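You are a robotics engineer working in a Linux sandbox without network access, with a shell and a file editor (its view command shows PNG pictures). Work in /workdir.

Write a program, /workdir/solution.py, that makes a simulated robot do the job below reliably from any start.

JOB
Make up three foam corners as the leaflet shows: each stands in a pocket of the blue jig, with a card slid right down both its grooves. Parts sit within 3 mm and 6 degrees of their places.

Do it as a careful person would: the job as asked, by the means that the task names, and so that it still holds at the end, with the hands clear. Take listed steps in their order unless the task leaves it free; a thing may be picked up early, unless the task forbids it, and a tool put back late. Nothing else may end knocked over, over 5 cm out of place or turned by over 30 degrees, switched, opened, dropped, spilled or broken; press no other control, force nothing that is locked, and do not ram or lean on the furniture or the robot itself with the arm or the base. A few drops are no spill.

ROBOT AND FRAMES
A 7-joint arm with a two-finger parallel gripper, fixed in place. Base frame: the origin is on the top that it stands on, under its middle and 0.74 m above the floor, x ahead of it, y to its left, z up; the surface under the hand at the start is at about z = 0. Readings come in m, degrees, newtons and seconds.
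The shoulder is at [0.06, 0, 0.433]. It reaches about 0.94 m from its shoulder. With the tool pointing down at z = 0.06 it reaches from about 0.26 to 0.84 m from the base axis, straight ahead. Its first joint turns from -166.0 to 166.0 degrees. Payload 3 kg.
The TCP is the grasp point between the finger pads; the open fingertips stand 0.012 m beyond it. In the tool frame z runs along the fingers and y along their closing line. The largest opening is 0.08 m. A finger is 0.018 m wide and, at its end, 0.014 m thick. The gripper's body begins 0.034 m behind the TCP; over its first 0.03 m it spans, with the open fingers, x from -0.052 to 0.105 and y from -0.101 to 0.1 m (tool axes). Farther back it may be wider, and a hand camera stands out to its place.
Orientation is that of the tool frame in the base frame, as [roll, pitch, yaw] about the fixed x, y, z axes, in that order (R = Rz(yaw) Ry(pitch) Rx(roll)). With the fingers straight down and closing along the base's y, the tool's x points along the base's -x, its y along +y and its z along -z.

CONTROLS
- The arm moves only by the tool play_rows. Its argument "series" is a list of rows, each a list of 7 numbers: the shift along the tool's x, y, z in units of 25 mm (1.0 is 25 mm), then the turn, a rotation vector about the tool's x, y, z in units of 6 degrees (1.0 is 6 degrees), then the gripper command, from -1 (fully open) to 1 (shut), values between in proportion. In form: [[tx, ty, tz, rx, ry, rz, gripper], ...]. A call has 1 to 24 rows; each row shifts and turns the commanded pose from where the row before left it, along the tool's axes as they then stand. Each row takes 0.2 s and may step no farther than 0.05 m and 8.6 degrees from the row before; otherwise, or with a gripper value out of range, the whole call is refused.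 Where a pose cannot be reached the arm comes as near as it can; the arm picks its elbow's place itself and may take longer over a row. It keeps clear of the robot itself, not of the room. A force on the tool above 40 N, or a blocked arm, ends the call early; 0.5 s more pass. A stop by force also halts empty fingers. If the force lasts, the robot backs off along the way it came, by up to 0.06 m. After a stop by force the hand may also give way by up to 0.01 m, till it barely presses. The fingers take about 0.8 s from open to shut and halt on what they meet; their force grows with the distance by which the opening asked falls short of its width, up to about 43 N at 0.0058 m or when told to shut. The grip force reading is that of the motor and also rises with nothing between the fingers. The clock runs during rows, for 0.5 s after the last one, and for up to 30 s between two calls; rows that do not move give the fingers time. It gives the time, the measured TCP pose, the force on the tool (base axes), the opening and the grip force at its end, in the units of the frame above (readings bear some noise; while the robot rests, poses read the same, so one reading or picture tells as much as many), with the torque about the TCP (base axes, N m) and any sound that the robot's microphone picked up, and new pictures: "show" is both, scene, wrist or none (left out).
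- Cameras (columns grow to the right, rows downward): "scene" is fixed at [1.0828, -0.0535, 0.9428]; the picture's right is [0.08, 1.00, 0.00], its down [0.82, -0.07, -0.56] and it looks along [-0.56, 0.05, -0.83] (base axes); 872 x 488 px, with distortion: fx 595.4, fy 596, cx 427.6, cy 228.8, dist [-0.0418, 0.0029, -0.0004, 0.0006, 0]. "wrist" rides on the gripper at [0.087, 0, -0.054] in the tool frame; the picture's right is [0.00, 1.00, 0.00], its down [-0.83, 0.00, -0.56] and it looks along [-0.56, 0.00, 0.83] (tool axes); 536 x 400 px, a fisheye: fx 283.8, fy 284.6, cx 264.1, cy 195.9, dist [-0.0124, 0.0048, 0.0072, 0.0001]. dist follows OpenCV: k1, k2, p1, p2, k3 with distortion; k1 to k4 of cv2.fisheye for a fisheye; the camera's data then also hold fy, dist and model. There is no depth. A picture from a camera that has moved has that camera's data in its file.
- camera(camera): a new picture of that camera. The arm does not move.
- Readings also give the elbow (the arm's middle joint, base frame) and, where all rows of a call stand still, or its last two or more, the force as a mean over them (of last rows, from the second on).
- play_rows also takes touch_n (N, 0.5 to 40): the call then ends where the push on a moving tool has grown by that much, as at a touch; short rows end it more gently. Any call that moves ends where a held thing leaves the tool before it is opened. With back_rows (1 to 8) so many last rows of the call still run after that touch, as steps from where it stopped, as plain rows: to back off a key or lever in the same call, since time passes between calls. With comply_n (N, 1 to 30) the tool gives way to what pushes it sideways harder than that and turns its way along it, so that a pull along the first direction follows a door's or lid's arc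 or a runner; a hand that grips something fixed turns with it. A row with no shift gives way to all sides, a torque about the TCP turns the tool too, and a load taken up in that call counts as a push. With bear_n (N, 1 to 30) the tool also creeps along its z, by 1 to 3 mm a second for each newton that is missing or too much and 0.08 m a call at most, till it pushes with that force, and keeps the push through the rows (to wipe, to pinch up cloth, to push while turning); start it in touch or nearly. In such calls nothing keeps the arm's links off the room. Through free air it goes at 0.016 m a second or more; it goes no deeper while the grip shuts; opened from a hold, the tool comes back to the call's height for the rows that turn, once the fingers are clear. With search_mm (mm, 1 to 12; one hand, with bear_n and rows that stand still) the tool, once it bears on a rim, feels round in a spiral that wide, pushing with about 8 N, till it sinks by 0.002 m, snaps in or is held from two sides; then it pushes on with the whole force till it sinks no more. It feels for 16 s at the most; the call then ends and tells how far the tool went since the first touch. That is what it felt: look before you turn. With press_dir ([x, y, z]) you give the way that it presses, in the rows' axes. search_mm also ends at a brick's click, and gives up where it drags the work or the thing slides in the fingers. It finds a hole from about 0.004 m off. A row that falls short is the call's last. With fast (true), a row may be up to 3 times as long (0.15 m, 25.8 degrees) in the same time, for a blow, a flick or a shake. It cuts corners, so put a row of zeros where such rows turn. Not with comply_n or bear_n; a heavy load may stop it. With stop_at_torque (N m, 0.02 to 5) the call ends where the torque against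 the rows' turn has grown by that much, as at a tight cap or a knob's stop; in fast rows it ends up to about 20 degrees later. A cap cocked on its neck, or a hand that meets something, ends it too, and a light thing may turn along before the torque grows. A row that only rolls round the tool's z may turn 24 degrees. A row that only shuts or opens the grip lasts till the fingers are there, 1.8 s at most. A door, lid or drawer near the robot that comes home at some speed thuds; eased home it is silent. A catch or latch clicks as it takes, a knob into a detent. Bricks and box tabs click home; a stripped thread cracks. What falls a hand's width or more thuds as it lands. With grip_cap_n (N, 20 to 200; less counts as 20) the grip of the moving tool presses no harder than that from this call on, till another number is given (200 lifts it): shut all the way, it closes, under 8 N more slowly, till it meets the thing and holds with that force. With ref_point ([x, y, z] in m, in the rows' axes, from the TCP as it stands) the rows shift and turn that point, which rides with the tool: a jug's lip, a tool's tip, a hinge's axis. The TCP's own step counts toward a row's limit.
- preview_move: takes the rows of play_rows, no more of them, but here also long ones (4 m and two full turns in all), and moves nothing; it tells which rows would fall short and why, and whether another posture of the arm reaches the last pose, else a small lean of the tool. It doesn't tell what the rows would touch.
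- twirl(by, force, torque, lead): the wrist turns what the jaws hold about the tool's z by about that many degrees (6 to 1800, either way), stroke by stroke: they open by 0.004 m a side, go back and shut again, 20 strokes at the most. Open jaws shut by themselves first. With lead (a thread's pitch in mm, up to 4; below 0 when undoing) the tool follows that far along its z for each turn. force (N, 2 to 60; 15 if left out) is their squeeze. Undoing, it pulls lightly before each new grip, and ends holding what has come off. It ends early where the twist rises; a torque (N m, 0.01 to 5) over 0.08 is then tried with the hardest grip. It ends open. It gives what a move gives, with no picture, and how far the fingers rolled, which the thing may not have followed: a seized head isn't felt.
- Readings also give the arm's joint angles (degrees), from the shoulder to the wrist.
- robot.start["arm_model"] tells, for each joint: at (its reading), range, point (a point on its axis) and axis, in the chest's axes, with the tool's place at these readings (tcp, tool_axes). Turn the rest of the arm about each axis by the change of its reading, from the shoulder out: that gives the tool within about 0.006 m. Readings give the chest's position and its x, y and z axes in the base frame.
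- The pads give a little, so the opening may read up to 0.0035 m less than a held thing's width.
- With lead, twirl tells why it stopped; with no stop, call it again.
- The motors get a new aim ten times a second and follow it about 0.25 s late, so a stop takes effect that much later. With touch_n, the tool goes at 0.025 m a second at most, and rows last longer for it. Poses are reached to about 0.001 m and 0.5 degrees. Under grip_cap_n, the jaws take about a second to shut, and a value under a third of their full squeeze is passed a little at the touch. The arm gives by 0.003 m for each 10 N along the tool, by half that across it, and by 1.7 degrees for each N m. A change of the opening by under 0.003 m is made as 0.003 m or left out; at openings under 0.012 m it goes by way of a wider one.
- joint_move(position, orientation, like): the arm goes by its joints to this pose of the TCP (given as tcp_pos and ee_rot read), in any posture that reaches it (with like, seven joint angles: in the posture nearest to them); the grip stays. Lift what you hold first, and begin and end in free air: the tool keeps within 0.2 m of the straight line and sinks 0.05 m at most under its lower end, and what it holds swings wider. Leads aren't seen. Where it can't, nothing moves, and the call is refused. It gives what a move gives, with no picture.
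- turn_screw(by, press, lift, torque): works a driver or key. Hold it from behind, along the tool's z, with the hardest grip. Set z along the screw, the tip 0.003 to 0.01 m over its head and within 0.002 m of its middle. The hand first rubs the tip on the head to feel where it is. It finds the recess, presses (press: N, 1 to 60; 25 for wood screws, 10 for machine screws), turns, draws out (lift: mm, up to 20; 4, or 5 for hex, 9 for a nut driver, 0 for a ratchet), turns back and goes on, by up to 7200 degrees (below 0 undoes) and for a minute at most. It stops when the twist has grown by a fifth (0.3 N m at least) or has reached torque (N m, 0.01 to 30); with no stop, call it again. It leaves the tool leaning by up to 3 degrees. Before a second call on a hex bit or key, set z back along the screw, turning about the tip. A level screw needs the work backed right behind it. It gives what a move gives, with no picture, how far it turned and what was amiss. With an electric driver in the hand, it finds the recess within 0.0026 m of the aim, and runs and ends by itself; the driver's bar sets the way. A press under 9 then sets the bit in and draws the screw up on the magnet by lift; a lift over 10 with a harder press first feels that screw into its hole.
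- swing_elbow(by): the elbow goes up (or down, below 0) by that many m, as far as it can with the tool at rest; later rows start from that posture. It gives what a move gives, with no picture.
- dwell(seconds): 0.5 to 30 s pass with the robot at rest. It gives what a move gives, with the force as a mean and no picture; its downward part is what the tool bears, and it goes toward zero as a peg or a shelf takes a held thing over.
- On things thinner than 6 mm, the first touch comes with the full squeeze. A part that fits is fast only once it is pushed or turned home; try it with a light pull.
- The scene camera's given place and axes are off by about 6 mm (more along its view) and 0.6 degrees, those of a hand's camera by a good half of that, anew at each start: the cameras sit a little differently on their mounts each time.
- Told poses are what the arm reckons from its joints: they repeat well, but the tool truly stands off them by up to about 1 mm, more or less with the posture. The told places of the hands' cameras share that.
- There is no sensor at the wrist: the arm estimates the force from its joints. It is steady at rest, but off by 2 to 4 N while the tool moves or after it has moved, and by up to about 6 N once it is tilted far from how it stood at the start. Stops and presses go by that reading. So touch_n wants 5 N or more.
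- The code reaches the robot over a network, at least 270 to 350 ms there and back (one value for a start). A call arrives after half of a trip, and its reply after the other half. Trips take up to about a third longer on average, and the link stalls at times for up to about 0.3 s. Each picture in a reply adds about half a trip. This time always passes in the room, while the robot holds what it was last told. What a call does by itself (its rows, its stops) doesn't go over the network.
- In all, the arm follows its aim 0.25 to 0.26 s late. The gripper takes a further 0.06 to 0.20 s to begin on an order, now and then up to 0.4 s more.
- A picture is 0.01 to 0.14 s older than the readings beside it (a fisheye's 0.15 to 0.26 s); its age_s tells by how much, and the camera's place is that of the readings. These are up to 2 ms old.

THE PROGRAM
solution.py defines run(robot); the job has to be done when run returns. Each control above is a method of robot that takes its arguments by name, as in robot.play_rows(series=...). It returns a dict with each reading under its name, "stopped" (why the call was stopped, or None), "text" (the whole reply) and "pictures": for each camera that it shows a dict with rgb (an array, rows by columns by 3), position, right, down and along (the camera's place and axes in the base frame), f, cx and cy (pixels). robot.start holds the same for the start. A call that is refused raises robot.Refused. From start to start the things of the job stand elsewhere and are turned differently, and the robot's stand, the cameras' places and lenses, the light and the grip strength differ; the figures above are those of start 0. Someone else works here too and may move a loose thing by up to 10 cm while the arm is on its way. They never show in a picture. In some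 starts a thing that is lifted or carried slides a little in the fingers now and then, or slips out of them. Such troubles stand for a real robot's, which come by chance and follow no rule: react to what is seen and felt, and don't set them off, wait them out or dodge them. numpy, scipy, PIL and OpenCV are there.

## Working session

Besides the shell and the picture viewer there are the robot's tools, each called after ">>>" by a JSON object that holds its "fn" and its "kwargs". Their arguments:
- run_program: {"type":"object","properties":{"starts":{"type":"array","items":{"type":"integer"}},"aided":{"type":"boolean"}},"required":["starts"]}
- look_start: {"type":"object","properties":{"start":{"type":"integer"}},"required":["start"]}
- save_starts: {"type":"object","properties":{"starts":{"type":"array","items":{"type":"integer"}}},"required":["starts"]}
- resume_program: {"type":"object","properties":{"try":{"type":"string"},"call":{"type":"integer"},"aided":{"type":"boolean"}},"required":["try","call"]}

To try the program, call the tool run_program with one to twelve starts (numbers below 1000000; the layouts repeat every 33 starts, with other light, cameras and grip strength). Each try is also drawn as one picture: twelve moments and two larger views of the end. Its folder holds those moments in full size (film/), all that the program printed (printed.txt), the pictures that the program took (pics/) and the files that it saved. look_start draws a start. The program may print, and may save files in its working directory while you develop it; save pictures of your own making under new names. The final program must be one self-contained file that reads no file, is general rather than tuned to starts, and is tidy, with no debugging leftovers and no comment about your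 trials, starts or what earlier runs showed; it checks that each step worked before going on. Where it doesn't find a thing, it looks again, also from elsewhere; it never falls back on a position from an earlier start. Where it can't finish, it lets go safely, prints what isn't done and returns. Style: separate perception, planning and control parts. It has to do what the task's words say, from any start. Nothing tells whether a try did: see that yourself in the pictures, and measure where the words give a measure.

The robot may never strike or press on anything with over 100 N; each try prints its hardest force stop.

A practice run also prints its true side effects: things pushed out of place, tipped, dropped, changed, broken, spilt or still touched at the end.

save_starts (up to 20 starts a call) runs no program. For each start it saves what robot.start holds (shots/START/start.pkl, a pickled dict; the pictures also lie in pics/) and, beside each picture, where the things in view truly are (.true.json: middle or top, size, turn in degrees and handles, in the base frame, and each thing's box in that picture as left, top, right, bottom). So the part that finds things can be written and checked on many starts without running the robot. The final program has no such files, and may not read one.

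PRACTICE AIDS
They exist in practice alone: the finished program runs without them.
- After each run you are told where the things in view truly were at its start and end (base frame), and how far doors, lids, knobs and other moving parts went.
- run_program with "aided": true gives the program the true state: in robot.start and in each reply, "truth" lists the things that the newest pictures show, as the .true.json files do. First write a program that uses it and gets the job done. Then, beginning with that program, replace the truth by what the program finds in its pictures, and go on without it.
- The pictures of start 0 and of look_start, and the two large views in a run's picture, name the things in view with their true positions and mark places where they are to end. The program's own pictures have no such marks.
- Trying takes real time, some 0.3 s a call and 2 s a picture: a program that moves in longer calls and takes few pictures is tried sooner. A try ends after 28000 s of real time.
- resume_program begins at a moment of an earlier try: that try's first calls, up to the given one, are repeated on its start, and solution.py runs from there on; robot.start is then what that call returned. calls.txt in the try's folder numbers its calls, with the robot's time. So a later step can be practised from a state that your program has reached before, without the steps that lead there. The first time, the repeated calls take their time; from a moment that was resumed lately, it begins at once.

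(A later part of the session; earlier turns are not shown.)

```bash
cd /workdir; cat src/g_job.py
```

```text
# ======================================================================================
# The job
# ======================================================================================

SETBACKS, STEPS, STRAY_MOVES = 6, 30, 10
OVER_NEIGHBOURS, OVER_FENCES, LOW_CARRY = 112 * MM, 24 * MM, 58 * MM
CARD_HOVER, CARD_LIFT, CARD_RELEASE = 0.115, 0.178, 0.129
FIRM_CARD, ONE_CARD = 1.05 * MM, 2.5 * MM
LEAST_OPENING = {FOAM: 10 * MM, CARD: 0.05 * MM, STAND: 6 * MM}


class Job:
    """The steps of the job. Each checks its outcome and raises Trouble where that isn't right."""

    def __init__(self, robot):
        self.reach, self.world = Reach(robot.start), World()
        self.arm = Arm(robot, self.reach, self.world.obstacles)
        self.eyes = Eyes(self.arm, robot.start)
        self.scout = Scout(self.arm, self.reach, self.eyes, self.world)
        self.held = self.in_hand = self.as_pinched = None

    def insist(self, step, *arguments):
        """Repeat a step till it has nothing left to do, from a safe height after a setback; gives whether it got so far."""
        setbacks = 0
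        for _ in range(STEPS):
            try:
                if not step(*arguments):
                    return True
            except Trouble as trouble:
                print(f"Setback: {trouble}.")
                self.withdraw()
                setbacks += 1
                if setbacks == SETBACKS or isinstance(trouble, DeadEnd):
                    break
        return False

    def withdraw(self):
        if not self.holds():
            if self.held in (FOAM, CARD):
                self.world.lose(self.held, self.arm.tool @ self.in_hand)
            self.held = None
        try:
            if self.arm.aim[2, 3] < TRAVEL_HEIGHT:
                self.arm.move(shifted(self.arm.aim, 0.04 * UP), stride=10 * MM)
            self.arm.travel(self.reach.kept_out(at_height(self.arm.aim, max(self.arm.aim[2, 3], CARRY_HEIGHT))))
        except Trouble:
            self.arm.straighten()

    # ---- Holding

    def holds(self):
        return self.held is not None and self.arm.opening > LEAST_OPENING[self.held]

    def take(self, solid, in_hand):
        self.arm.pinch(CARD_SQUEEZE if solid is CARD else FOAM_SQUEEZE)
        self.held, self.in_hand, self.as_pinched = solid, in_hand, in_hand

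    def look_with_load(self):
        """A view from the hand, and the held thing as it shows there."""
        view = self.eyes.wrist()
        if not self.holds():
            raise Trouble("the fingers hold nothing")
        if self.held is FOAM:
            pose = fit_held_corner(view, view.tool @ self.in_hand)
        else:
            pose = fit_held_card(view, view.tool @ self.as_pinched)
        if pose is not None:
            self.in_hand = inverse(view.tool) @ pose
        return view, [(self.held, view.tool @ self.in_hand)]

    def tool_for(self, pose, height=0.0):
        """The pose of the tool that puts the held thing at a height above a pose."""
        return shifted(pose, height * UP) @ inverse(self.in_hand)

    def either_way_round(self, place):
        """A place for the held card, turned the way round that suits the wrist."""
        return max((place @ level_pose(0, 0, 0, flip) for flip in (0, 180)),
                   key=lambda pose: self.reach.roll_spare(self.tool_for(pose)))

    def release(self):
        self.arm.open({FOAM: FOAM_OPENING, CARD: 10 * MM, STAND: RAIL_OPENING}[self.held])
        self.held = None
        self.arm.move(backed_off(self.arm.aim, 0.045), stride=20 * MM)

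    def empty_hand(self):
        if self.held is FOAM:
            self.rest_corner()
        elif self.held is CARD:
            self.return_card()

    # ---- Pushing

    def back_up(self, start):
        """Lift the fingers off what they have pushed; gives how far they have come over the table."""
        self.arm.move(self.reach.within(shifted(self.arm.aim, 0.02 * UP)), stride=10 * MM)
        return (self.arm.aim - start)[:3, 3] * [1, 1, 0]

    def press_and_drag(self, start, goal, opening):
        self.arm.open(opening)
        self.arm.travel(shifted(start, 8 * MM * UP))
        if self.arm.feel(shifted(start, -9 * MM * UP), 3 * MM) > 1.5 * MM:
            self.arm.drag(goal)
        return self.back_up(start)

    def shove(self, start, goal, opening):
        self.arm.open(opening)
        self.arm.travel(at_height(start, CARD_HOVER))
        if self.arm.feel(start, 5 * MM) < 3 * MM:
            self.arm.feel(goal, 5 * MM)
        return self.back_up(start)

    # ---- Corners

    def grip_corner(self, foam, grasp):
        """Pinch a corner's wall; gives where the corner stood."""
        self.arm.open(FOAM_OPENING)
        self.arm.travel(backed_off(foam @ grasp.tool, 0.05))
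        seen = self.scout.confirm(self.eyes.wrist(), FOAM, foam, doubts(4, 2, 2, 3))
        if seen is None:
            self.world.lose(FOAM, foam)
            raise Trouble("the corner isn't where it was")
        self.arm.move(backed_off(seen @ grasp.tool, 0.035))
        if self.arm.feel(seen @ grasp.tool) > 3 * MM:
            raise Trouble("the fingers didn't get down to the corner")
        self.take(FOAM, grasp.held)
        return seen

    def choose_grasp(self, foam, seat):
        if tilt_of(foam) < TUMBLED and (grasp := plan_grasp(self.reach, foam, seat, self.world.things(foam))):
            return grasp
        return self.first_fitting(END_GRASPS, foam) if tilt_of(foam) > LEVEL else None

    def first_fitting(self, grasps, foam):
        return next((grasp for grasp in grasps if grasp_fits(self.reach, grasp, foam, self.world.things(foam))
                     and self.arm.reaches(foam @ grasp.tool)), None)

    def lift_corner(self, foam, grasp):
        """Grip a corner and lift it to the height for carrying; further where it has slid in the fingers."""
        self.world.vacated.append(self.grip_corner(foam, grasp))
        self.world.forget(foam)
        rise = max(LOW_CARRY - lowest(FOAM, self.arm.aim @ self.in_hand), 0.02)
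        while rise > 4 * MM:
            self.arm.move(self.reach.within(shifted(self.arm.aim, rise * UP)), stride=10 * MM)
            self.look_with_load()
            rise = LOW_CARRY - lowest(FOAM, self.arm.aim @ self.in_hand)

    def tug_corner(self, foam, nip):
        """Draw a corner that stands too far off nearer, by the tip of a wall."""
        self.grip_corner(foam, nip)
        start, nearer = self.arm.aim, plan_tug(self.reach, foam, nip, self.world.things(foam))
        self.world.lose(FOAM, foam)
        self.arm.move(shifted(start, 0.012 * UP), shifted(start, nearer + 0.012 * UP), stride=6 * MM)
        self.arm.feel(shifted(start, nearer + 4 * MM * UP), 2 * MM)
        self.release()

    def tip_corner(self, way):
        self.arm.open(0.0)
        self.arm.travel(way[0])
        if self.arm.feel(way[1]) > 3 * MM:
            raise Trouble("the fingers met something on the way under the corner")
        self.arm.move(*way[2:], stride=6 * MM)
        self.arm.move(backed_off(self.arm.aim, 0.05), stride=20 * MM)

    def steer_corner(self, foam, way):
        """Turn and push a corner that lies like a roof, with the fingers astride its ridge."""
        self.arm.open(SADDLE_OPENING)
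        self.arm.travel(shifted(way[0], 0.015 * UP))
        for pose in way:
            if self.arm.feel(pose) > 5 * MM:
                break
        self.arm.open(FULL_OPENING)
        self.world.lose(FOAM, foam, self.back_up(way[0]))

    def pick_corner(self, seat):
        """Lift the first loose corner that can be gripped, or bring one to where or how it can be."""
        world = self.world
        for foam in self.scout.find_corners():
            if grasp := self.choose_grasp(foam, seat):
                return self.lift_corner(foam, grasp)
            if tilt_of(foam) < TUMBLED and (nip := self.first_fitting(NIPS, foam)):
                return self.tug_corner(foam, nip)
            if lies_like_a_roof(foam):
                if (way := plan_tipping(self.reach, foam, world.edge, world.things(foam))) and self.arm.reaches(way[1]):
                    return self.tip_corner(way)
                if way := plan_saddle(self.reach, foam, world.edge, world.things(foam)):
                    return self.steer_corner(foam, way)
        raise DeadEnd("no loose corner can be gripped")

    def carry_corner(self, place):
        """Take the held corner to above a place, low over the table as far as there is a way; gives how high above."""
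        world, arm = self.world, self.arm
        height = LOW_CARRY - lowest(FOAM, place)
        goal, tumbled = self.tool_for(place, height), max(tilt_of(arm.aim @ self.in_hand), tilt_of(place)) > TUMBLED
        if world.astray(FOAM) == 1 + len(world.lying(FOAM)) and arm.aim[2, 3] < TRAVEL_HEIGHT and not tumbled:
            route = plan_low_route(self.reach, arm.aim, goal, self.in_hand, world.things())
            arm.move(*route, stride=25 * MM)
            if route[-1] is goal:
                arm.raise_elbow()
                return height
        arm.travel(self.tool_for(place, OVER_NEIGHBOURS), SWING_HEIGHT if tumbled else CARRY_HEIGHT)
        return OVER_NEIGHBOURS

    def rest_corner(self):
        """Put the held corner down on a free place."""
        world = self.world
        places = resting_places(self.reach, self.arm.aim @ self.in_hand, self.in_hand,
                                [world.jig, *world.vacated], world.edge, world.things())
        place = next((place for place in itertools.islice(places, 40) if self.arm.reaches(self.tool_for(place))), None)
        if place is None:
            raise Trouble("there is no free place to put the corner on")
        for height in (self.carry_corner(place), 0.02):
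            self.arm.move(self.tool_for(place, height))
            self.look_with_load()
        self.arm.feel(self.tool_for(place, -7 * MM), 2 * MM)
        world.note(FOAM, self.arm.tool @ self.in_hand)
        self.release()

    def seat_corner(self, pocket):
        """Bring the held corner down into a pocket, looking at both on the way, and let it go there."""
        world = self.world

        def line_up(height, doubt):
            self.arm.move(self.tool_for(world.seat(pocket), height))
            view, load = self.look_with_load()
            if not can_seat(self.reach, self.tool_for(world.seat(pocket)), world.things()):
                raise Trouble("the corner has swung in the fingers")
            jig = self.scout.confirm(view, JIG, world.jig, doubts(doubt, 1, 0.2, 1), load, POSSIBLE)
            world.jig = world.jig if jig is None else jig
            return jig is not None

        if not any(line_up(height, 3) for height in (self.carry_corner(world.seat(pocket)), OVER_NEIGHBOURS)):
            self.rest_corner()
            self.scout.find_jig()
            raise Trouble("the jig wasn't where it had been")
        line_up(OVER_FENCES, 1)
        self.arm.move(self.tool_for(world.seat(pocket), OVER_FENCES - 2 * MM))
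        self.arm.feel(self.tool_for(world.seat(pocket), -0.5 * MM))
        foam = self.look_with_load()[1][0][1]
        if (foam - world.seat(pocket))[2, 3] > 4 * MM:
            raise Trouble("the corner doesn't go down into its pocket")
        world.seated[pocket] = foam
        self.release()

    def fetch_corner(self, pocket):
        """Do the next thing that brings a corner to an empty pocket."""
        seat = self.world.seat(pocket)
        if self.held is not FOAM:
            self.empty_hand()
            self.pick_corner(seat)
        elif can_seat(self.reach, self.tool_for(seat), self.world.things()):
            self.seat_corner(pocket)
        else:
            self.rest_corner()

    def centre_corner(self, pocket):
        """Slide a corner to the middle of its pocket by one of its walls, whose card the pinch takes along."""
        world = self.world
        foam, seat = world.seated[pocket], world.seat(pocket)
        grasp = plan_grasp(self.reach, foam, seat, [thing for thing in world.things(foam) if thing[0] is not CARD])
        if grasp is None or grasp.skew:
            raise Trouble("the corner can't be gripped in its pocket")
        self.grip_corner(foam, grasp)
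        inward = -GROOVES[grasp.wall][:3, 1] * MM * ((pocket, grasp.wall) in world.faced)
        self.arm.feel(self.tool_for(seat @ make_pose(inward)))
        world.seated[pocket] = seat
        self.release()

    # ---- The stand

    def confirm_stand(self, view, load=()):
        stand = self.scout.confirm(view, STAND, self.world.stand, doubts(3, 0.5, 0.1, 2), load, 0.63)
        if stand is None:
            self.scout.find_stand([self.world.stand])
            raise Trouble("the card stand wasn't where it had been")
        self.world.stand = stand

    def slide_stand(self, goal):
        """Move the stand to a pose by what the fingers hold of it."""
        held = inverse(self.arm.tool) @ self.world.stand
        try:
            self.arm.move(goal @ inverse(self.world.stand) @ self.arm.aim, stride=8 * MM)
        finally:
            self.world.stand = levelled(self.arm.tool @ held)

    def put_stand_back(self):
        """Slide the empty stand back to its place by a slot's rails; gives whether it was out of place."""
        world = self.world
        if world.stocked:
            return False
        self.confirm_stand(self.scout.look_at(world.stand, height=TRAVEL_HEIGHT))
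        way_back = step_between(levelled(world.stand), world.stand_home)
        if np.linalg.norm(way_back[:3]) < 0.012 and abs(way_back[5]) < 8:
            return False
        for part in (1, 0.75, 0.5):
            goal = world.stand @ step_pose(part * way_back)
            tool = plan_rail_grasp(self.reach, world.stand, goal, world.apart_from_stand())
            if tool is not None:
                break
        else:
            raise Trouble("the hand has no room to slide the card stand back")
        self.arm.open(RAIL_OPENING)
        self.arm.travel(backed_off(tool, 0.03))
        if self.arm.feel(tool) > 3 * MM:
            raise Trouble("the fingers met something on the way to the card stand")
        self.take(STAND, np.eye(4))
        try:
            if not self.holds():
                raise Trouble("the fingers missed the card stand's rails")
            self.slide_stand(goal)
        finally:
            self.release()
        return True

    # ---- Cards

    def pinch_card(self, in_hand):
        self.take(CARD, in_hand)
        if self.arm.opening > ONE_CARD:
            self.release()
            raise Trouble("the fingers closed on more than one card")

    def pick_card(self):
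        """Take the next card from the stand, first drawing the stand out by it if the one after needs room."""
        world = self.world
        if not world.stocked:
            raise DeadEnd("no card is left in the stand")
        slots = plan_card_order(self.reach, world.stand, world.stocked, world.jig, world.strays)
        corners = [thing for thing in world.things() if thing[0] is FOAM]
        self.arm.open(CARD_OPENING)
        tool = plan_card_grasp(self.reach, world.stand @ SLOTS[slots[0]], corners)[0]
        self.arm.travel(self.reach.kept_out(at_height(tool, TRAVEL_HEIGHT)))
        self.confirm_stand(self.eyes.wrist())
        tool, in_hand = plan_card_grasp(self.reach, world.stand @ SLOTS[slots[0]], corners)
        self.arm.move(backed_off(tool, 0.035))
        if self.arm.feel(tool) > 3 * MM:
            raise Trouble("the fingers met something on the way to the card")
        self.pinch_card(in_hand)
        if not self.holds():
            world.stocked.remove(slots[0])
            raise Trouble("the fingers found no card in the slot")
        shift = plan_stand_shift(self.reach, world.stand, slots[:2], world.edge, world.apart_from_stand())
        if shift.any():
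            self.slide_stand(shifted(world.stand, shift))
        self.draw_card(slots[0])

    def check_card(self):
        """The pads close further on a card that has slid towards their tips."""
        if self.arm.opening < FIRM_CARD:
            raise Trouble("the card has slid in the fingers")

    def draw_card(self, slot):
        """Lift the pinched card out of its slot; one that slides in the fingers at once is set back into it."""
        world, pinched_at = self.world, self.arm.aim
        world.stocked.remove(slot)
        self.arm.move(shifted(pinched_at, 0.025 * UP), stride=10 * MM)
        if self.holds() and self.arm.opening < FIRM_CARD and self.arm.feel(pinched_at) < RAIL_HEIGHT + 2 * MM:
            world.stocked.add(slot)
            self.release()
            raise Trouble("the card has slid in the fingers")
        self.check_card()
        room = np.clip(world.edge.inside(self.arm.aim) - 0.1, 0, 0.025)
        clear = shifted(self.arm.aim, room * away_from_robot(self.reach, world.stand))
        self.arm.move(clear, at_height(clear, CARD_LIFT if world.stocked else CARD_HOVER), stride=25 * MM)
        self.check_card()

    def scoop_card(self, card, way, in_hand):
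        """Raise a stray card's free end with one pad, pinch it by its faces and lift it."""
        self.arm.open(SCOOP_OPENING)
        self.arm.travel(way[0])
        if self.arm.feel(way[1]) > 3 * MM:
            raise Trouble("the fingers met something on the way to the stray card")
        self.arm.move(*way[2:], stride=6 * MM)
        self.pinch_card(in_hand)
        if not self.holds():
            self.release()
            raise Trouble("the fingers missed the stray card")
        self.world.forget(card)
        self.arm.move(backed_off(self.arm.aim, 0.025), stride=10 * MM)
        self.arm.move(self.reach.within(self.reach.kept_out(at_height(self.arm.aim, CARD_LIFT))), stride=25 * MM)

    def free_slot(self, in_hand):
        world = self.world
        slots = plan_card_order(self.reach, world.stand, world.empty_slots(), world.jig, world.strays)
        return plan_slot(self.reach, world.stand, slots, in_hand, world.things(*world.lying(CARD)))

    def retrieve_card(self, place):
        """Bring a card that has gone astray near a place back to the stand; gives whether that worked."""
        world, futile, before = self.world, [], place
        for _ in range(STRAY_MOVES):
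            card = self.scout.find_astray(CARD, place)
            if card is None:
                return False
            if slots := [slot for slot in world.empty_slots() if stands_at(card, world.stand @ SLOTS[slot])]:
                world.stocked.add(slots[0])
                world.forget(card)
                return True
            for way, in_hand in scoops(self.reach, card, world.edge, world.things(card)):
                if self.free_slot(in_hand) and self.arm.reaches(way[1]):
                    self.scoop_card(card, way, in_hand)
                    self.return_card()
                    return True
            if np.abs(CARD.distance(transform(inverse(before) @ card, CARD_OUTLINE))).max() > 8 * MM:
                futile, before = [], card
            nudge = plan_nudge(self.reach, card, futile, world.edge, world.things(card)) if len(futile) < 3 else None
            if nudge is None:
                return False
            futile.append(nudge)
            place = shifted(card, (self.press_and_drag if nudge[2] else self.shove)(*nudge))
            world.lose(CARD, place)
        return False

    def restock(self):
        """Retrieve a card from where one was lost; once the stand is empty, look for it everywhere else too."""
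        world = self.world
        for place in world.places_to_search(CARD)[:1 if world.stocked else None]:
            if self.retrieve_card(place):
                return

    def return_card(self):
        """Stand the held card in an empty slot. A touch on the slot's rail first tells how far the card juts out."""
        world = self.world
        if not (free := self.free_slot(self.as_pinched)):
            raise DeadEnd("the card can't be stood in any slot")
        slot, place = free

        def tool_for(height, aside=0.0):
            return self.tool_for(world.stand @ place @ make_pose((0, aside, 0)), height)

        self.in_hand = self.as_pinched
        self.arm.travel(tool_for(0.11), CARRY_HEIGHT)
        self.confirm_stand(self.eyes.wrist(), [(CARD, self.arm.tool @ self.in_hand)])
        self.arm.move(tool_for(RAIL_HEIGHT + 0.022, 5 * MM))
        self.arm.feel(tool_for(RAIL_HEIGHT - 0.015, 5 * MM), 2 * MM)
        jut = (self.arm.tool - tool_for(RAIL_HEIGHT, 5 * MM))[2, 3]
        self.in_hand = self.as_pinched = self.as_pinched @ make_pose(-jut * UP)
        self.arm.move(tool_for(RAIL_HEIGHT + 5 * MM, 5 * MM))
        self.look_with_load()
        for aside in (0, 0.7, -0.7, 1.4, -1.4, 2.1, -2.1):
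            self.arm.move(tool_for(RAIL_HEIGHT + 5 * MM, aside * MM))
            if self.arm.feel(tool_for(2 * MM, aside * MM), 2 * MM) < 8 * MM:
                world.stocked.add(slot)
                return self.release()
        raise Trouble("the card doesn't go into its slot")

    def face_wall(self, pocket, groove):
        """Fetch a card and slide it down a groove, lined up by eye; where it catches, try a little to either side."""
        world = self.world
        if world.astray(CARD):
            self.restock()
        self.pick_card()
        way = inverse(world.seated[pocket]) @ self.either_way_round(world.seated[pocket] @ GROOVES[groove])

        def tool_for(height, off_wall=0.0, along=0.0):
            offset = make_pose(GROOVES[groove][:3, :3] @ [along, -off_wall, 0])
            return self.tool_for(world.seated[pocket] @ offset @ way, height)

        def line_up(height):
            self.arm.move(tool_for(height, 2 * MM))
            view, load = self.look_with_load()
            self.check_card()
            foam = self.scout.confirm(view, FOAM, world.seated[pocket], doubts(3, 1, 0.4, 2), load)
            if foam is None:
                raise Trouble("the corner wasn't where it had been")
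            world.seated[pocket] = foam

        self.arm.travel(tool_for(0.108, 2 * MM), CARRY_HEIGHT)
        line_up(0.108)
        for along in (0, 2 * MM, -2 * MM):
            line_up(0.089)
            self.arm.move(tool_for(0.086, 2 * MM, along))
            if self.arm.feel(tool_for(0.077, 2 * MM, along), 2 * MM) < 3 * MM:
                self.arm.move(tool_for(0.077, 0, along))
                if (self.arm.feel(tool_for(0.065, 0, along), 1.5 * MM) < 3 * MM
                        and self.arm.feel(at_height(tool_for(0.0, 0, along), CARD_RELEASE), 5 * MM) < 3 * MM):
                    world.faced.add((pocket, groove))
                    return self.release()
            self.arm.move(tool_for(0.086, 0, along), stride=10 * MM)
        raise Trouble("the card doesn't go into its groove")

    def press_card(self, pocket, groove, proud):
        """Push a card that stands proud right down with the shut fingertips."""
        card = self.world.seated[pocket] @ GROOVES[groove]
        tool = plan_card_grasp(self.reach, card, [])[0]
        top = card[2, 3] + CARD_HEIGHT + FINGERTIP
        self.arm.open(0.0)
        self.arm.travel(at_height(tool, top + proud + 0.01))
        if self.arm.feel(at_height(tool, top), 2 * MM, 15) > 2 * HEIGHT_TOLERANCE:
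            self.world.faced.remove((pocket, groove))
            self.world.lose(CARD, card)
            raise Trouble("the card is stuck in its groove")
        self.arm.move(backed_off(self.arm.aim, 0.03))

    # ---- The whole

    def advance(self, pocket):
        """Do the next thing that a pocket needs; gives whether it needed anything."""
        world = self.world
        if pocket not in world.seated:
            self.fetch_corner(pocket)
            return True
        self.empty_hand()
        offset, prouds = self.scout.inspect(pocket)
        highest = max(prouds, key=prouds.get, default=None)
        empty = [groove for groove in range(len(GROOVES)) if groove not in prouds]
        if np.linalg.norm(offset[:2]) > PLACE_TOLERANCE or abs(offset[5]) > TURN_TOLERANCE:
            self.centre_corner(pocket)
        elif prouds and prouds[highest] > HEIGHT_TOLERANCE:
            self.press_card(pocket, highest, prouds[highest])
        elif empty:
            self.face_wall(pocket, empty[0])
        else:
            return False
        return True

    def work(self):
        """Make up the corners one after another and tidy up, then go over it all again; gives what isn't done."""
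        if not self.insist(self.scout.survey):
            return ["the jig and the card stand weren't both found, so no corner is made up"]
        for _ in range(2):
            undone = [f"the corner in pocket {pocket + 1} isn't made up"
                      for pocket in range(len(POCKETS)) if not self.insist(self.advance, pocket)]
            if not self.insist(self.empty_hand):
                undone.append("the hand still holds a part")
            elif not self.insist(self.put_stand_back):
                undone.append("the card stand isn't back in its place")
        return undone


def run(robot):
    job = Job(robot)
    undone = job.work()
    job.withdraw()
    print("Not done: " + "; ".join(undone) + "." if undone else "Done: three corners are made up.")
```

```bash
cd /workdir; cat src/e_control.py; cat src/c_stray.py
```

```text
# ======================================================================================
# Control
# ======================================================================================

ROW_SHIFT, ROW_TURN, ROWS_A_CALL, FULL_OPENING = 25 * MM, 6.0, 24, 80 * MM
FOAM_SQUEEZE, CARD_SQUEEZE, TOUCH = 25, 200, 8


class Arm:
    """Moves the tool through poses and keeps the newest readings."""

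    def __init__(self, robot, reach, obstacles):
        self.robot, self.reach, self.obstacles = robot, reach, obstacles
        self._read(robot.start)
        self.aim, self.asked_opening = self.tool, self.opening

    def _read(self, reply):
        self.reply, self.opening = reply, reply["gripper_width"]
        self.tool = make_pose(reply["tcp_pos"], Rotation.from_euler("xyz", reply["ee_rot"], degrees=True).as_matrix())

    def _rows(self, poses):
        grip = float(np.clip(1 - 2 * self.asked_opening / FULL_OPENING, -1, 1))
        return [[*(step[:3] / ROW_SHIFT).tolist(), *(step[3:] / ROW_TURN).tolist(), grip]
                for step in map(step_between, [self.aim] + poses, poses)]

    def _play(self, poses, **options):
        """Play rows through the poses; gives why that ended early, or None."""
        for first in range(0, len(poses), ROWS_A_CALL):
            part = poses[first:first + ROWS_A_CALL]
            try:
                self._read(self.robot.play_rows(series=self._rows(part), **options))
            except self.robot.Refused as refusal:
                raise Trouble(f"the arm refused a move ({refusal})") from None
            distance, angle = apart(part[-1], self.tool)
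            if self.reply["stopped"] or distance > 12 * MM or angle > 4 or "out of reach" in self.reply["text"]:
                self.aim = self.tool
                return self.reply["stopped"] or "the arm fell short"
            self.aim = part[-1] @ step_pose(0.3 * step_between(part[-1], self.tool))
        return None

    def move(self, *goals, stride=40 * MM):
        """Go through the poses on straight lines, with a short halt at each."""
        poses = []
        for start, goal in zip((self.aim,) + goals, goals):
            distance, angle = apart(start, goal)
            if distance > 0.05 * MM or angle > 0.05:
                poses += poses[-1:] + self.reach.path(start, goal, stride)
        stop = self._play(poses)
        if stop:
            raise Trouble(stop)

    def travel(self, goal, height=TRAVEL_HEIGHT):
        """Up to a height that clears the things, across, and down to the goal."""
        above, over = plan_crossing(self.reach, self.aim, goal, height, self.obstacles)
        if self.reach.radius(self.aim) < INNER_RADIUS or self._wound():
            self.move(above)
            self.raise_elbow()
            if self._wound():
                self.straighten()
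            above = self.aim
        self.move(above, over, goal)
        self.raise_elbow()

    def feel(self, goal, stride=4 * MM, touch=TOUCH):
        """Creep to a pose; gives how far short of it something stops the tool twice over."""
        short = np.inf
        while True:
            start = self.aim
            stop = self._play(self.reach.path(start, goal, stride), touch_n=touch)
            before, short = short, apart(self.tool, goal)[0]
            if not stop or short < 1.5 * MM or before - short < 2 * MM:
                return short
            self._play([shifted(self.aim, 3 * MM * unit(start[:3, 3] - goal[:3, 3]))])

    def drag(self, goal):
        """Press lightly on what the fingertips touch and take it along; a jolt on the way isn't the end of it."""
        level = self.aim[2, 3] - 1.7 * MM
        for _ in range(3):
            start = at_height(self.aim, level)
            if not self._play([start] * 2 + self.reach.path(start, at_height(goal, level), 4 * MM, 3.0)):
                break

    def reaches(self, goal):
        """Whether the arm could travel to a pose."""
        over = self.reach.kept_out(at_height(goal, TRAVEL_HEIGHT))
        rows = self._rows(self.reach.path(self.aim, over, 0.2, 30) + [goal])
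        return "would fall short" not in self.robot.preview_move(series=rows)["text"]

    def _wound(self):
        """Whether the upper arm or the forearm has rolled far round, as they do near the robot's body."""
        _, _, upper_arm, _, forearm = self.reply["joint angles"][:5]
        return abs(upper_arm) > 60 or abs(forearm) > 90

    def raise_elbow(self):
        _, shoulder, upper_arm = self.reply["joint angles"][:3]
        if abs(upper_arm) > 20 and abs(shoulder) > 5:
            self._read(self.robot.swing_elbow(by=0.3))

    def straighten(self):
        """Go by the joints to the plain posture, high over the table."""
        pose = self.reach.upright_place(self.aim)
        with contextlib.suppress(Trouble):
            self.move(pose)
        self.raise_elbow()
        angles = Rotation.from_matrix(pose[:3, :3]).as_euler("xyz", degrees=True)
        with contextlib.suppress(self.robot.Refused):
            self._read(self.robot.joint_move(position=pose[:3, 3].tolist(), orientation=angles.tolist(),
                                             like=self.reach.plain_posture(pose).tolist()))
        self.aim = self.tool

    def open(self, width):
        if width != self.asked_opening:
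            self.asked_opening = width
            self._play([self.aim] * 2)

    def pinch(self, force):
        self.asked_opening = 0.0
        self._play([self.aim] * 2, grip_cap_n=force)

    def picture(self, camera):
        self._play([self.aim], show=camera)
        return self.reply["pictures"][camera]


CARD_FACE = np.array(list(itertools.product(np.linspace(-22, 22, 7), [0], np.linspace(-37.5, 37.5, 11)))) * MM
FOAM_FRAME = 0.96 * (FOAM.edge_points - FOAM.middle)[np.abs(FOAM.edge_points[:, :2]).max(axis=1) > 44 * MM][::5]
CARD_OUTLINE = np.array([[-25.5, 0, 0], [25.5, 0, 0], [25.5, 0, 82], [-25.5, 0, 82]]) * MM
END_FOR_END = turn_about(CARD.middle, [0, 1, 0], 180)
FOAM_STANCES = [np.eye(3), turn(APEX, 180), *(turn(np.cross(way, UP), 90) for way in (APEX, *WALL_WAYS))]
FOAM_LOOKALIKES = [turn_about(*change) for change in [
    (FOAM.middle, APEX, 180), *((FOAM.middle, way, 180) for way in WALL_WAYS), (FOAM.middle, UP, 90), (FOAM.middle, UP, -90),
    *((APEX_FOOT, unit(UP + WALL_WAYS.sum(axis=0)), angle) for angle in (120, -120))]]


def stray_evidence(view, solid, things):
    """A map: 1 where a card's or corner's colour shows that no known one explains, 0 where one could hide, else -1.

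    The floor is as pale as foam, so it tells nothing of a corner.
    """
    def covered(parts):
        cover = np.zeros(view.image.shape[:2], np.uint8)
        for part, pose in parts:
            pixels = view.project(transform(pose, part.edge_points))
            cv2.fillConvexPoly(cover, cv2.convexHull(np.round(pixels).astype(np.int32)), 1)
        return cv2.dilate(cover, np.ones((5, 5), np.uint8)) > 0

    colour = view.colour("kraft" if solid is CARD else "pale")
    colour = cv2.morphologyEx(colour, cv2.MORPH_OPEN, np.ones((5, 5), np.uint8))
    hiding = view.hand + tall(things)
    hidden, alike = covered(hiding), covered([thing for thing in hiding if (thing[0] is CARD) == (solid is CARD)])
    evidence = np.where(hidden, colour, 2 * colour - 1) * ~alike
    if solid is FOAM and len(outline := table_outline(view)):
        evidence *= cv2.fillPoly(np.zeros(evidence.shape, np.uint8), [np.int32(view.project(outline))], 1)
    return cv2.GaussianBlur(np.float32(evidence), (0, 0), 1.5)


def stray_hints(views, maps, area, size, count=3):
    """Places within an area where the views agree on evidence of a thing of some size, the likeliest first."""
    cell = 6 * MM
    grid = np.stack(np.meshgrid(*(np.arange(*span, cell) for span in [*area.T, (MM, 0.14)]), indexing="ij"), axis=-1)
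    votes = 0
    for view, evidence in zip(views, maps):
        vote = evidence_at(view, evidence, grid.reshape(len(grid), -1, 3))
        votes = votes + np.minimum(vote, 3 * vote).reshape(grid.shape[:3])
    mass, hints = gaussian_filter(np.maximum(votes - len(views) / 3, 0), size / 4 / cell, mode="constant"), []
    mass *= np.exp(-(np.linalg.norm(grid[..., :2] - area.mean(axis=0), axis=-1) / 0.2) ** 2)
    while len(hints) < count and mass.max() > 0.01:
        hints.append(grid[np.unravel_index(mass.argmax(), mass.shape)])
        mass[np.linalg.norm((grid - hints[-1])[..., :2], axis=-1) < size] = 0
    return hints


def breed(merits, mean, scatter, spread, tribes):
    """Rows of figures that have the most merit, bred from random ones round a mean; the best first."""
    chance, brood = np.random.default_rng(0), 40
    rows = mean + scatter * chance.uniform(-1, 1, (4000, len(mean)))
    best = np.argsort(-merits(rows))[:3 * tribes:3]
    for scale in np.geomspace(1, 0.04, 22):
        changes = chance.normal(0, scale, (tribes, brood, len(mean))) * spread
        changes[:, 0] = 0
        rows = (rows[best, None] + changes).reshape(-1, len(mean))
        scores = merits(rows)
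        best = scores.reshape(tribes, brood).argmax(axis=1) + brood * np.arange(tribes)
    return rows[best[np.argsort(-scores[best])]]


def distinct(poses):
    return [pose for i, pose in enumerate(poses) if all(apart(pose, other)[1] > 5 for other in poses[:i])]


def evidence_at(view, evidence, points):
    pixels = view.project(points)
    return view.sample(evidence, pixels) * view.frames(pixels)


def stray_guesses(views, maps, solid, hint, tribes, stance=None):
    """Poses of a thing near a hint, turned anyhow or lying in a stance, that cover the most evidence; the best first."""
    def merits(rows):
        middles, axes = rows[:, :3], Rotation.from_rotvec(rows[:, 3:], degrees=True).as_matrix() @ lying[:3, :3]
        points = middles[:, None] + (CARD_FACE if solid is CARD else FOAM_FRAME) @ axes.transpose(0, 2, 1)
        total = 10 * np.minimum(points[..., 2].min(axis=1), 0)
        for view, evidence in zip(views, maps):
            weight = 1.0
            if solid is CARD:
                weight = np.abs(np.sum(unit(view.eye - middles) * axes[..., 1], axis=1))
                weight *= (np.linalg.norm(view.eye - hint) / np.linalg.norm(view.eye - middles, axis=1)) ** 2
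            total += weight * evidence_at(view, evidence, points).mean(axis=1)
        return total

    lying = make_pose(axes=np.eye(3) if stance is None else stance) @ make_pose(-solid.middle)
    if stance is None:
        rows = breed(merits, np.r_[hint, 0, 0, 0], doubts(15, 15, 160, 160), doubts(8, 8, 22, 22), tribes)
    else:
        mean = np.r_[hint[:2], 4 * MM - lowest(solid, lying), 0, 0, 0]
        rows = breed(merits, mean, doubts(40, 3, 0, 180), doubts(8, 0, 0, 22), tribes)
    return distinct([step_pose(row) @ lying for row in rows])


def fit_stray(views, solid, guess, things):
    """A thing's pose near a guess, its likeness there, and the weight of the edges that bear it out."""
    pose = fit_edges(views, solid, guess, doubts(5, 5, 6, 6), things, (8, 6, 4, 3, 2) if solid is FOAM else (4, 3, 2, 2))[0]
    edges, counts = np.array([edge_support(view, solid, pose, things) for view in views]).T
    colours, areas = np.array([colour_support(view, solid, pose, things) for view in views]).T
    merit = edges @ counts / (counts.sum() + 10) * ramp(colours @ areas / (areas.sum() + 10), 0.3, 0.7)
    return pose, merit, (merit - 0.5) * (counts.sum() if merit > 0.5 else 1)


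def find_stray(views, solid, area, things):
    """The pose and the likeness of a card or corner that lies anyhow within an area and is none of the known things."""
    maps, fits = [stray_evidence(view, solid, things) for view in views], [(None, 0.0, -1.0)]
    size, tribes, stances, lookalikes = (0.09, 30, FOAM_STANCES, FOAM_LOOKALIKES) if solid is FOAM else (0.06, 12, [], [])
    for hint in stray_hints(views, maps, area, size):
        guesses = stray_guesses(views, maps, solid, hint, tribes)[:tribes // 3]
        guesses += [guess for stance in stances for guess in stray_guesses(views, maps, solid, hint, 6, stance)[:3]]
        near = [fit_stray(views, solid, guess, things) for guess in guesses]
        best = max(near, key=lambda fit: fit[2])[0]
        near += [fit_stray(views, solid, best @ change, things) for change in lookalikes]
        fits += [fit for fit in near if lowest(solid, fit[0]) > -8 * MM]
        if max(fit[1] for fit in fits) > 0.72:
            break
    return max(fits, key=lambda fit: fit[2])[:2]


def find_leaflet(view, jig):
    """The pose and the likeness of the leaflet, which leans back near the jig and faces it."""
    def merits(rows):
        axes = Rotation.from_rotvec(rows[:, 2:] * UP, degrees=True).as_matrix() @ LEANING
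        feet = rows[:, None] * [1, 1, 0]
        inside, outside = (feet + points @ axes.transpose(0, 2, 1) for points in rims)
        within, beyond = (evidence_at(view, evidence, points).mean(axis=1) for points in (inside, outside))
        on_table = evidence_at(view, view.colour("table"), outside[:, rims[1][:, 2] < 0]).mean(axis=1)
        facing = np.einsum("ni,ni->n", axes[..., 1], unit(feet[:, 0] - jig[:3, 3])) > 0.5
        return facing * (2 * within - beyond + on_table)

    face = LEAFLET.edge_points[LEAFLET.edge_points[:, 1] == 0][::5]
    rims = [LEAFLET.middle + (face - LEAFLET.middle) * scale for scale in (0.9, 1.1)]
    evidence = cv2.GaussianBlur(2 * view.colour("pale") - 1, (0, 0), 2.5)
    rows = breed(merits, np.r_[jig[:2, 3], 0], [0.5, 0.5, 180], [0.04, 0.04, 12], 60)
    guesses = distinct([level_pose(x, y, 0, yaw) @ make_pose(axes=LEANING) for x, y, yaw in rows])
    fits = [locate(view, LEAFLET, guess, doubts(12, 12, 1, 2), (), slide_ranges(18, 5, 3)) for guess in guesses[:6]]
    return max(fits, key=lambda fit: fit[1])
```

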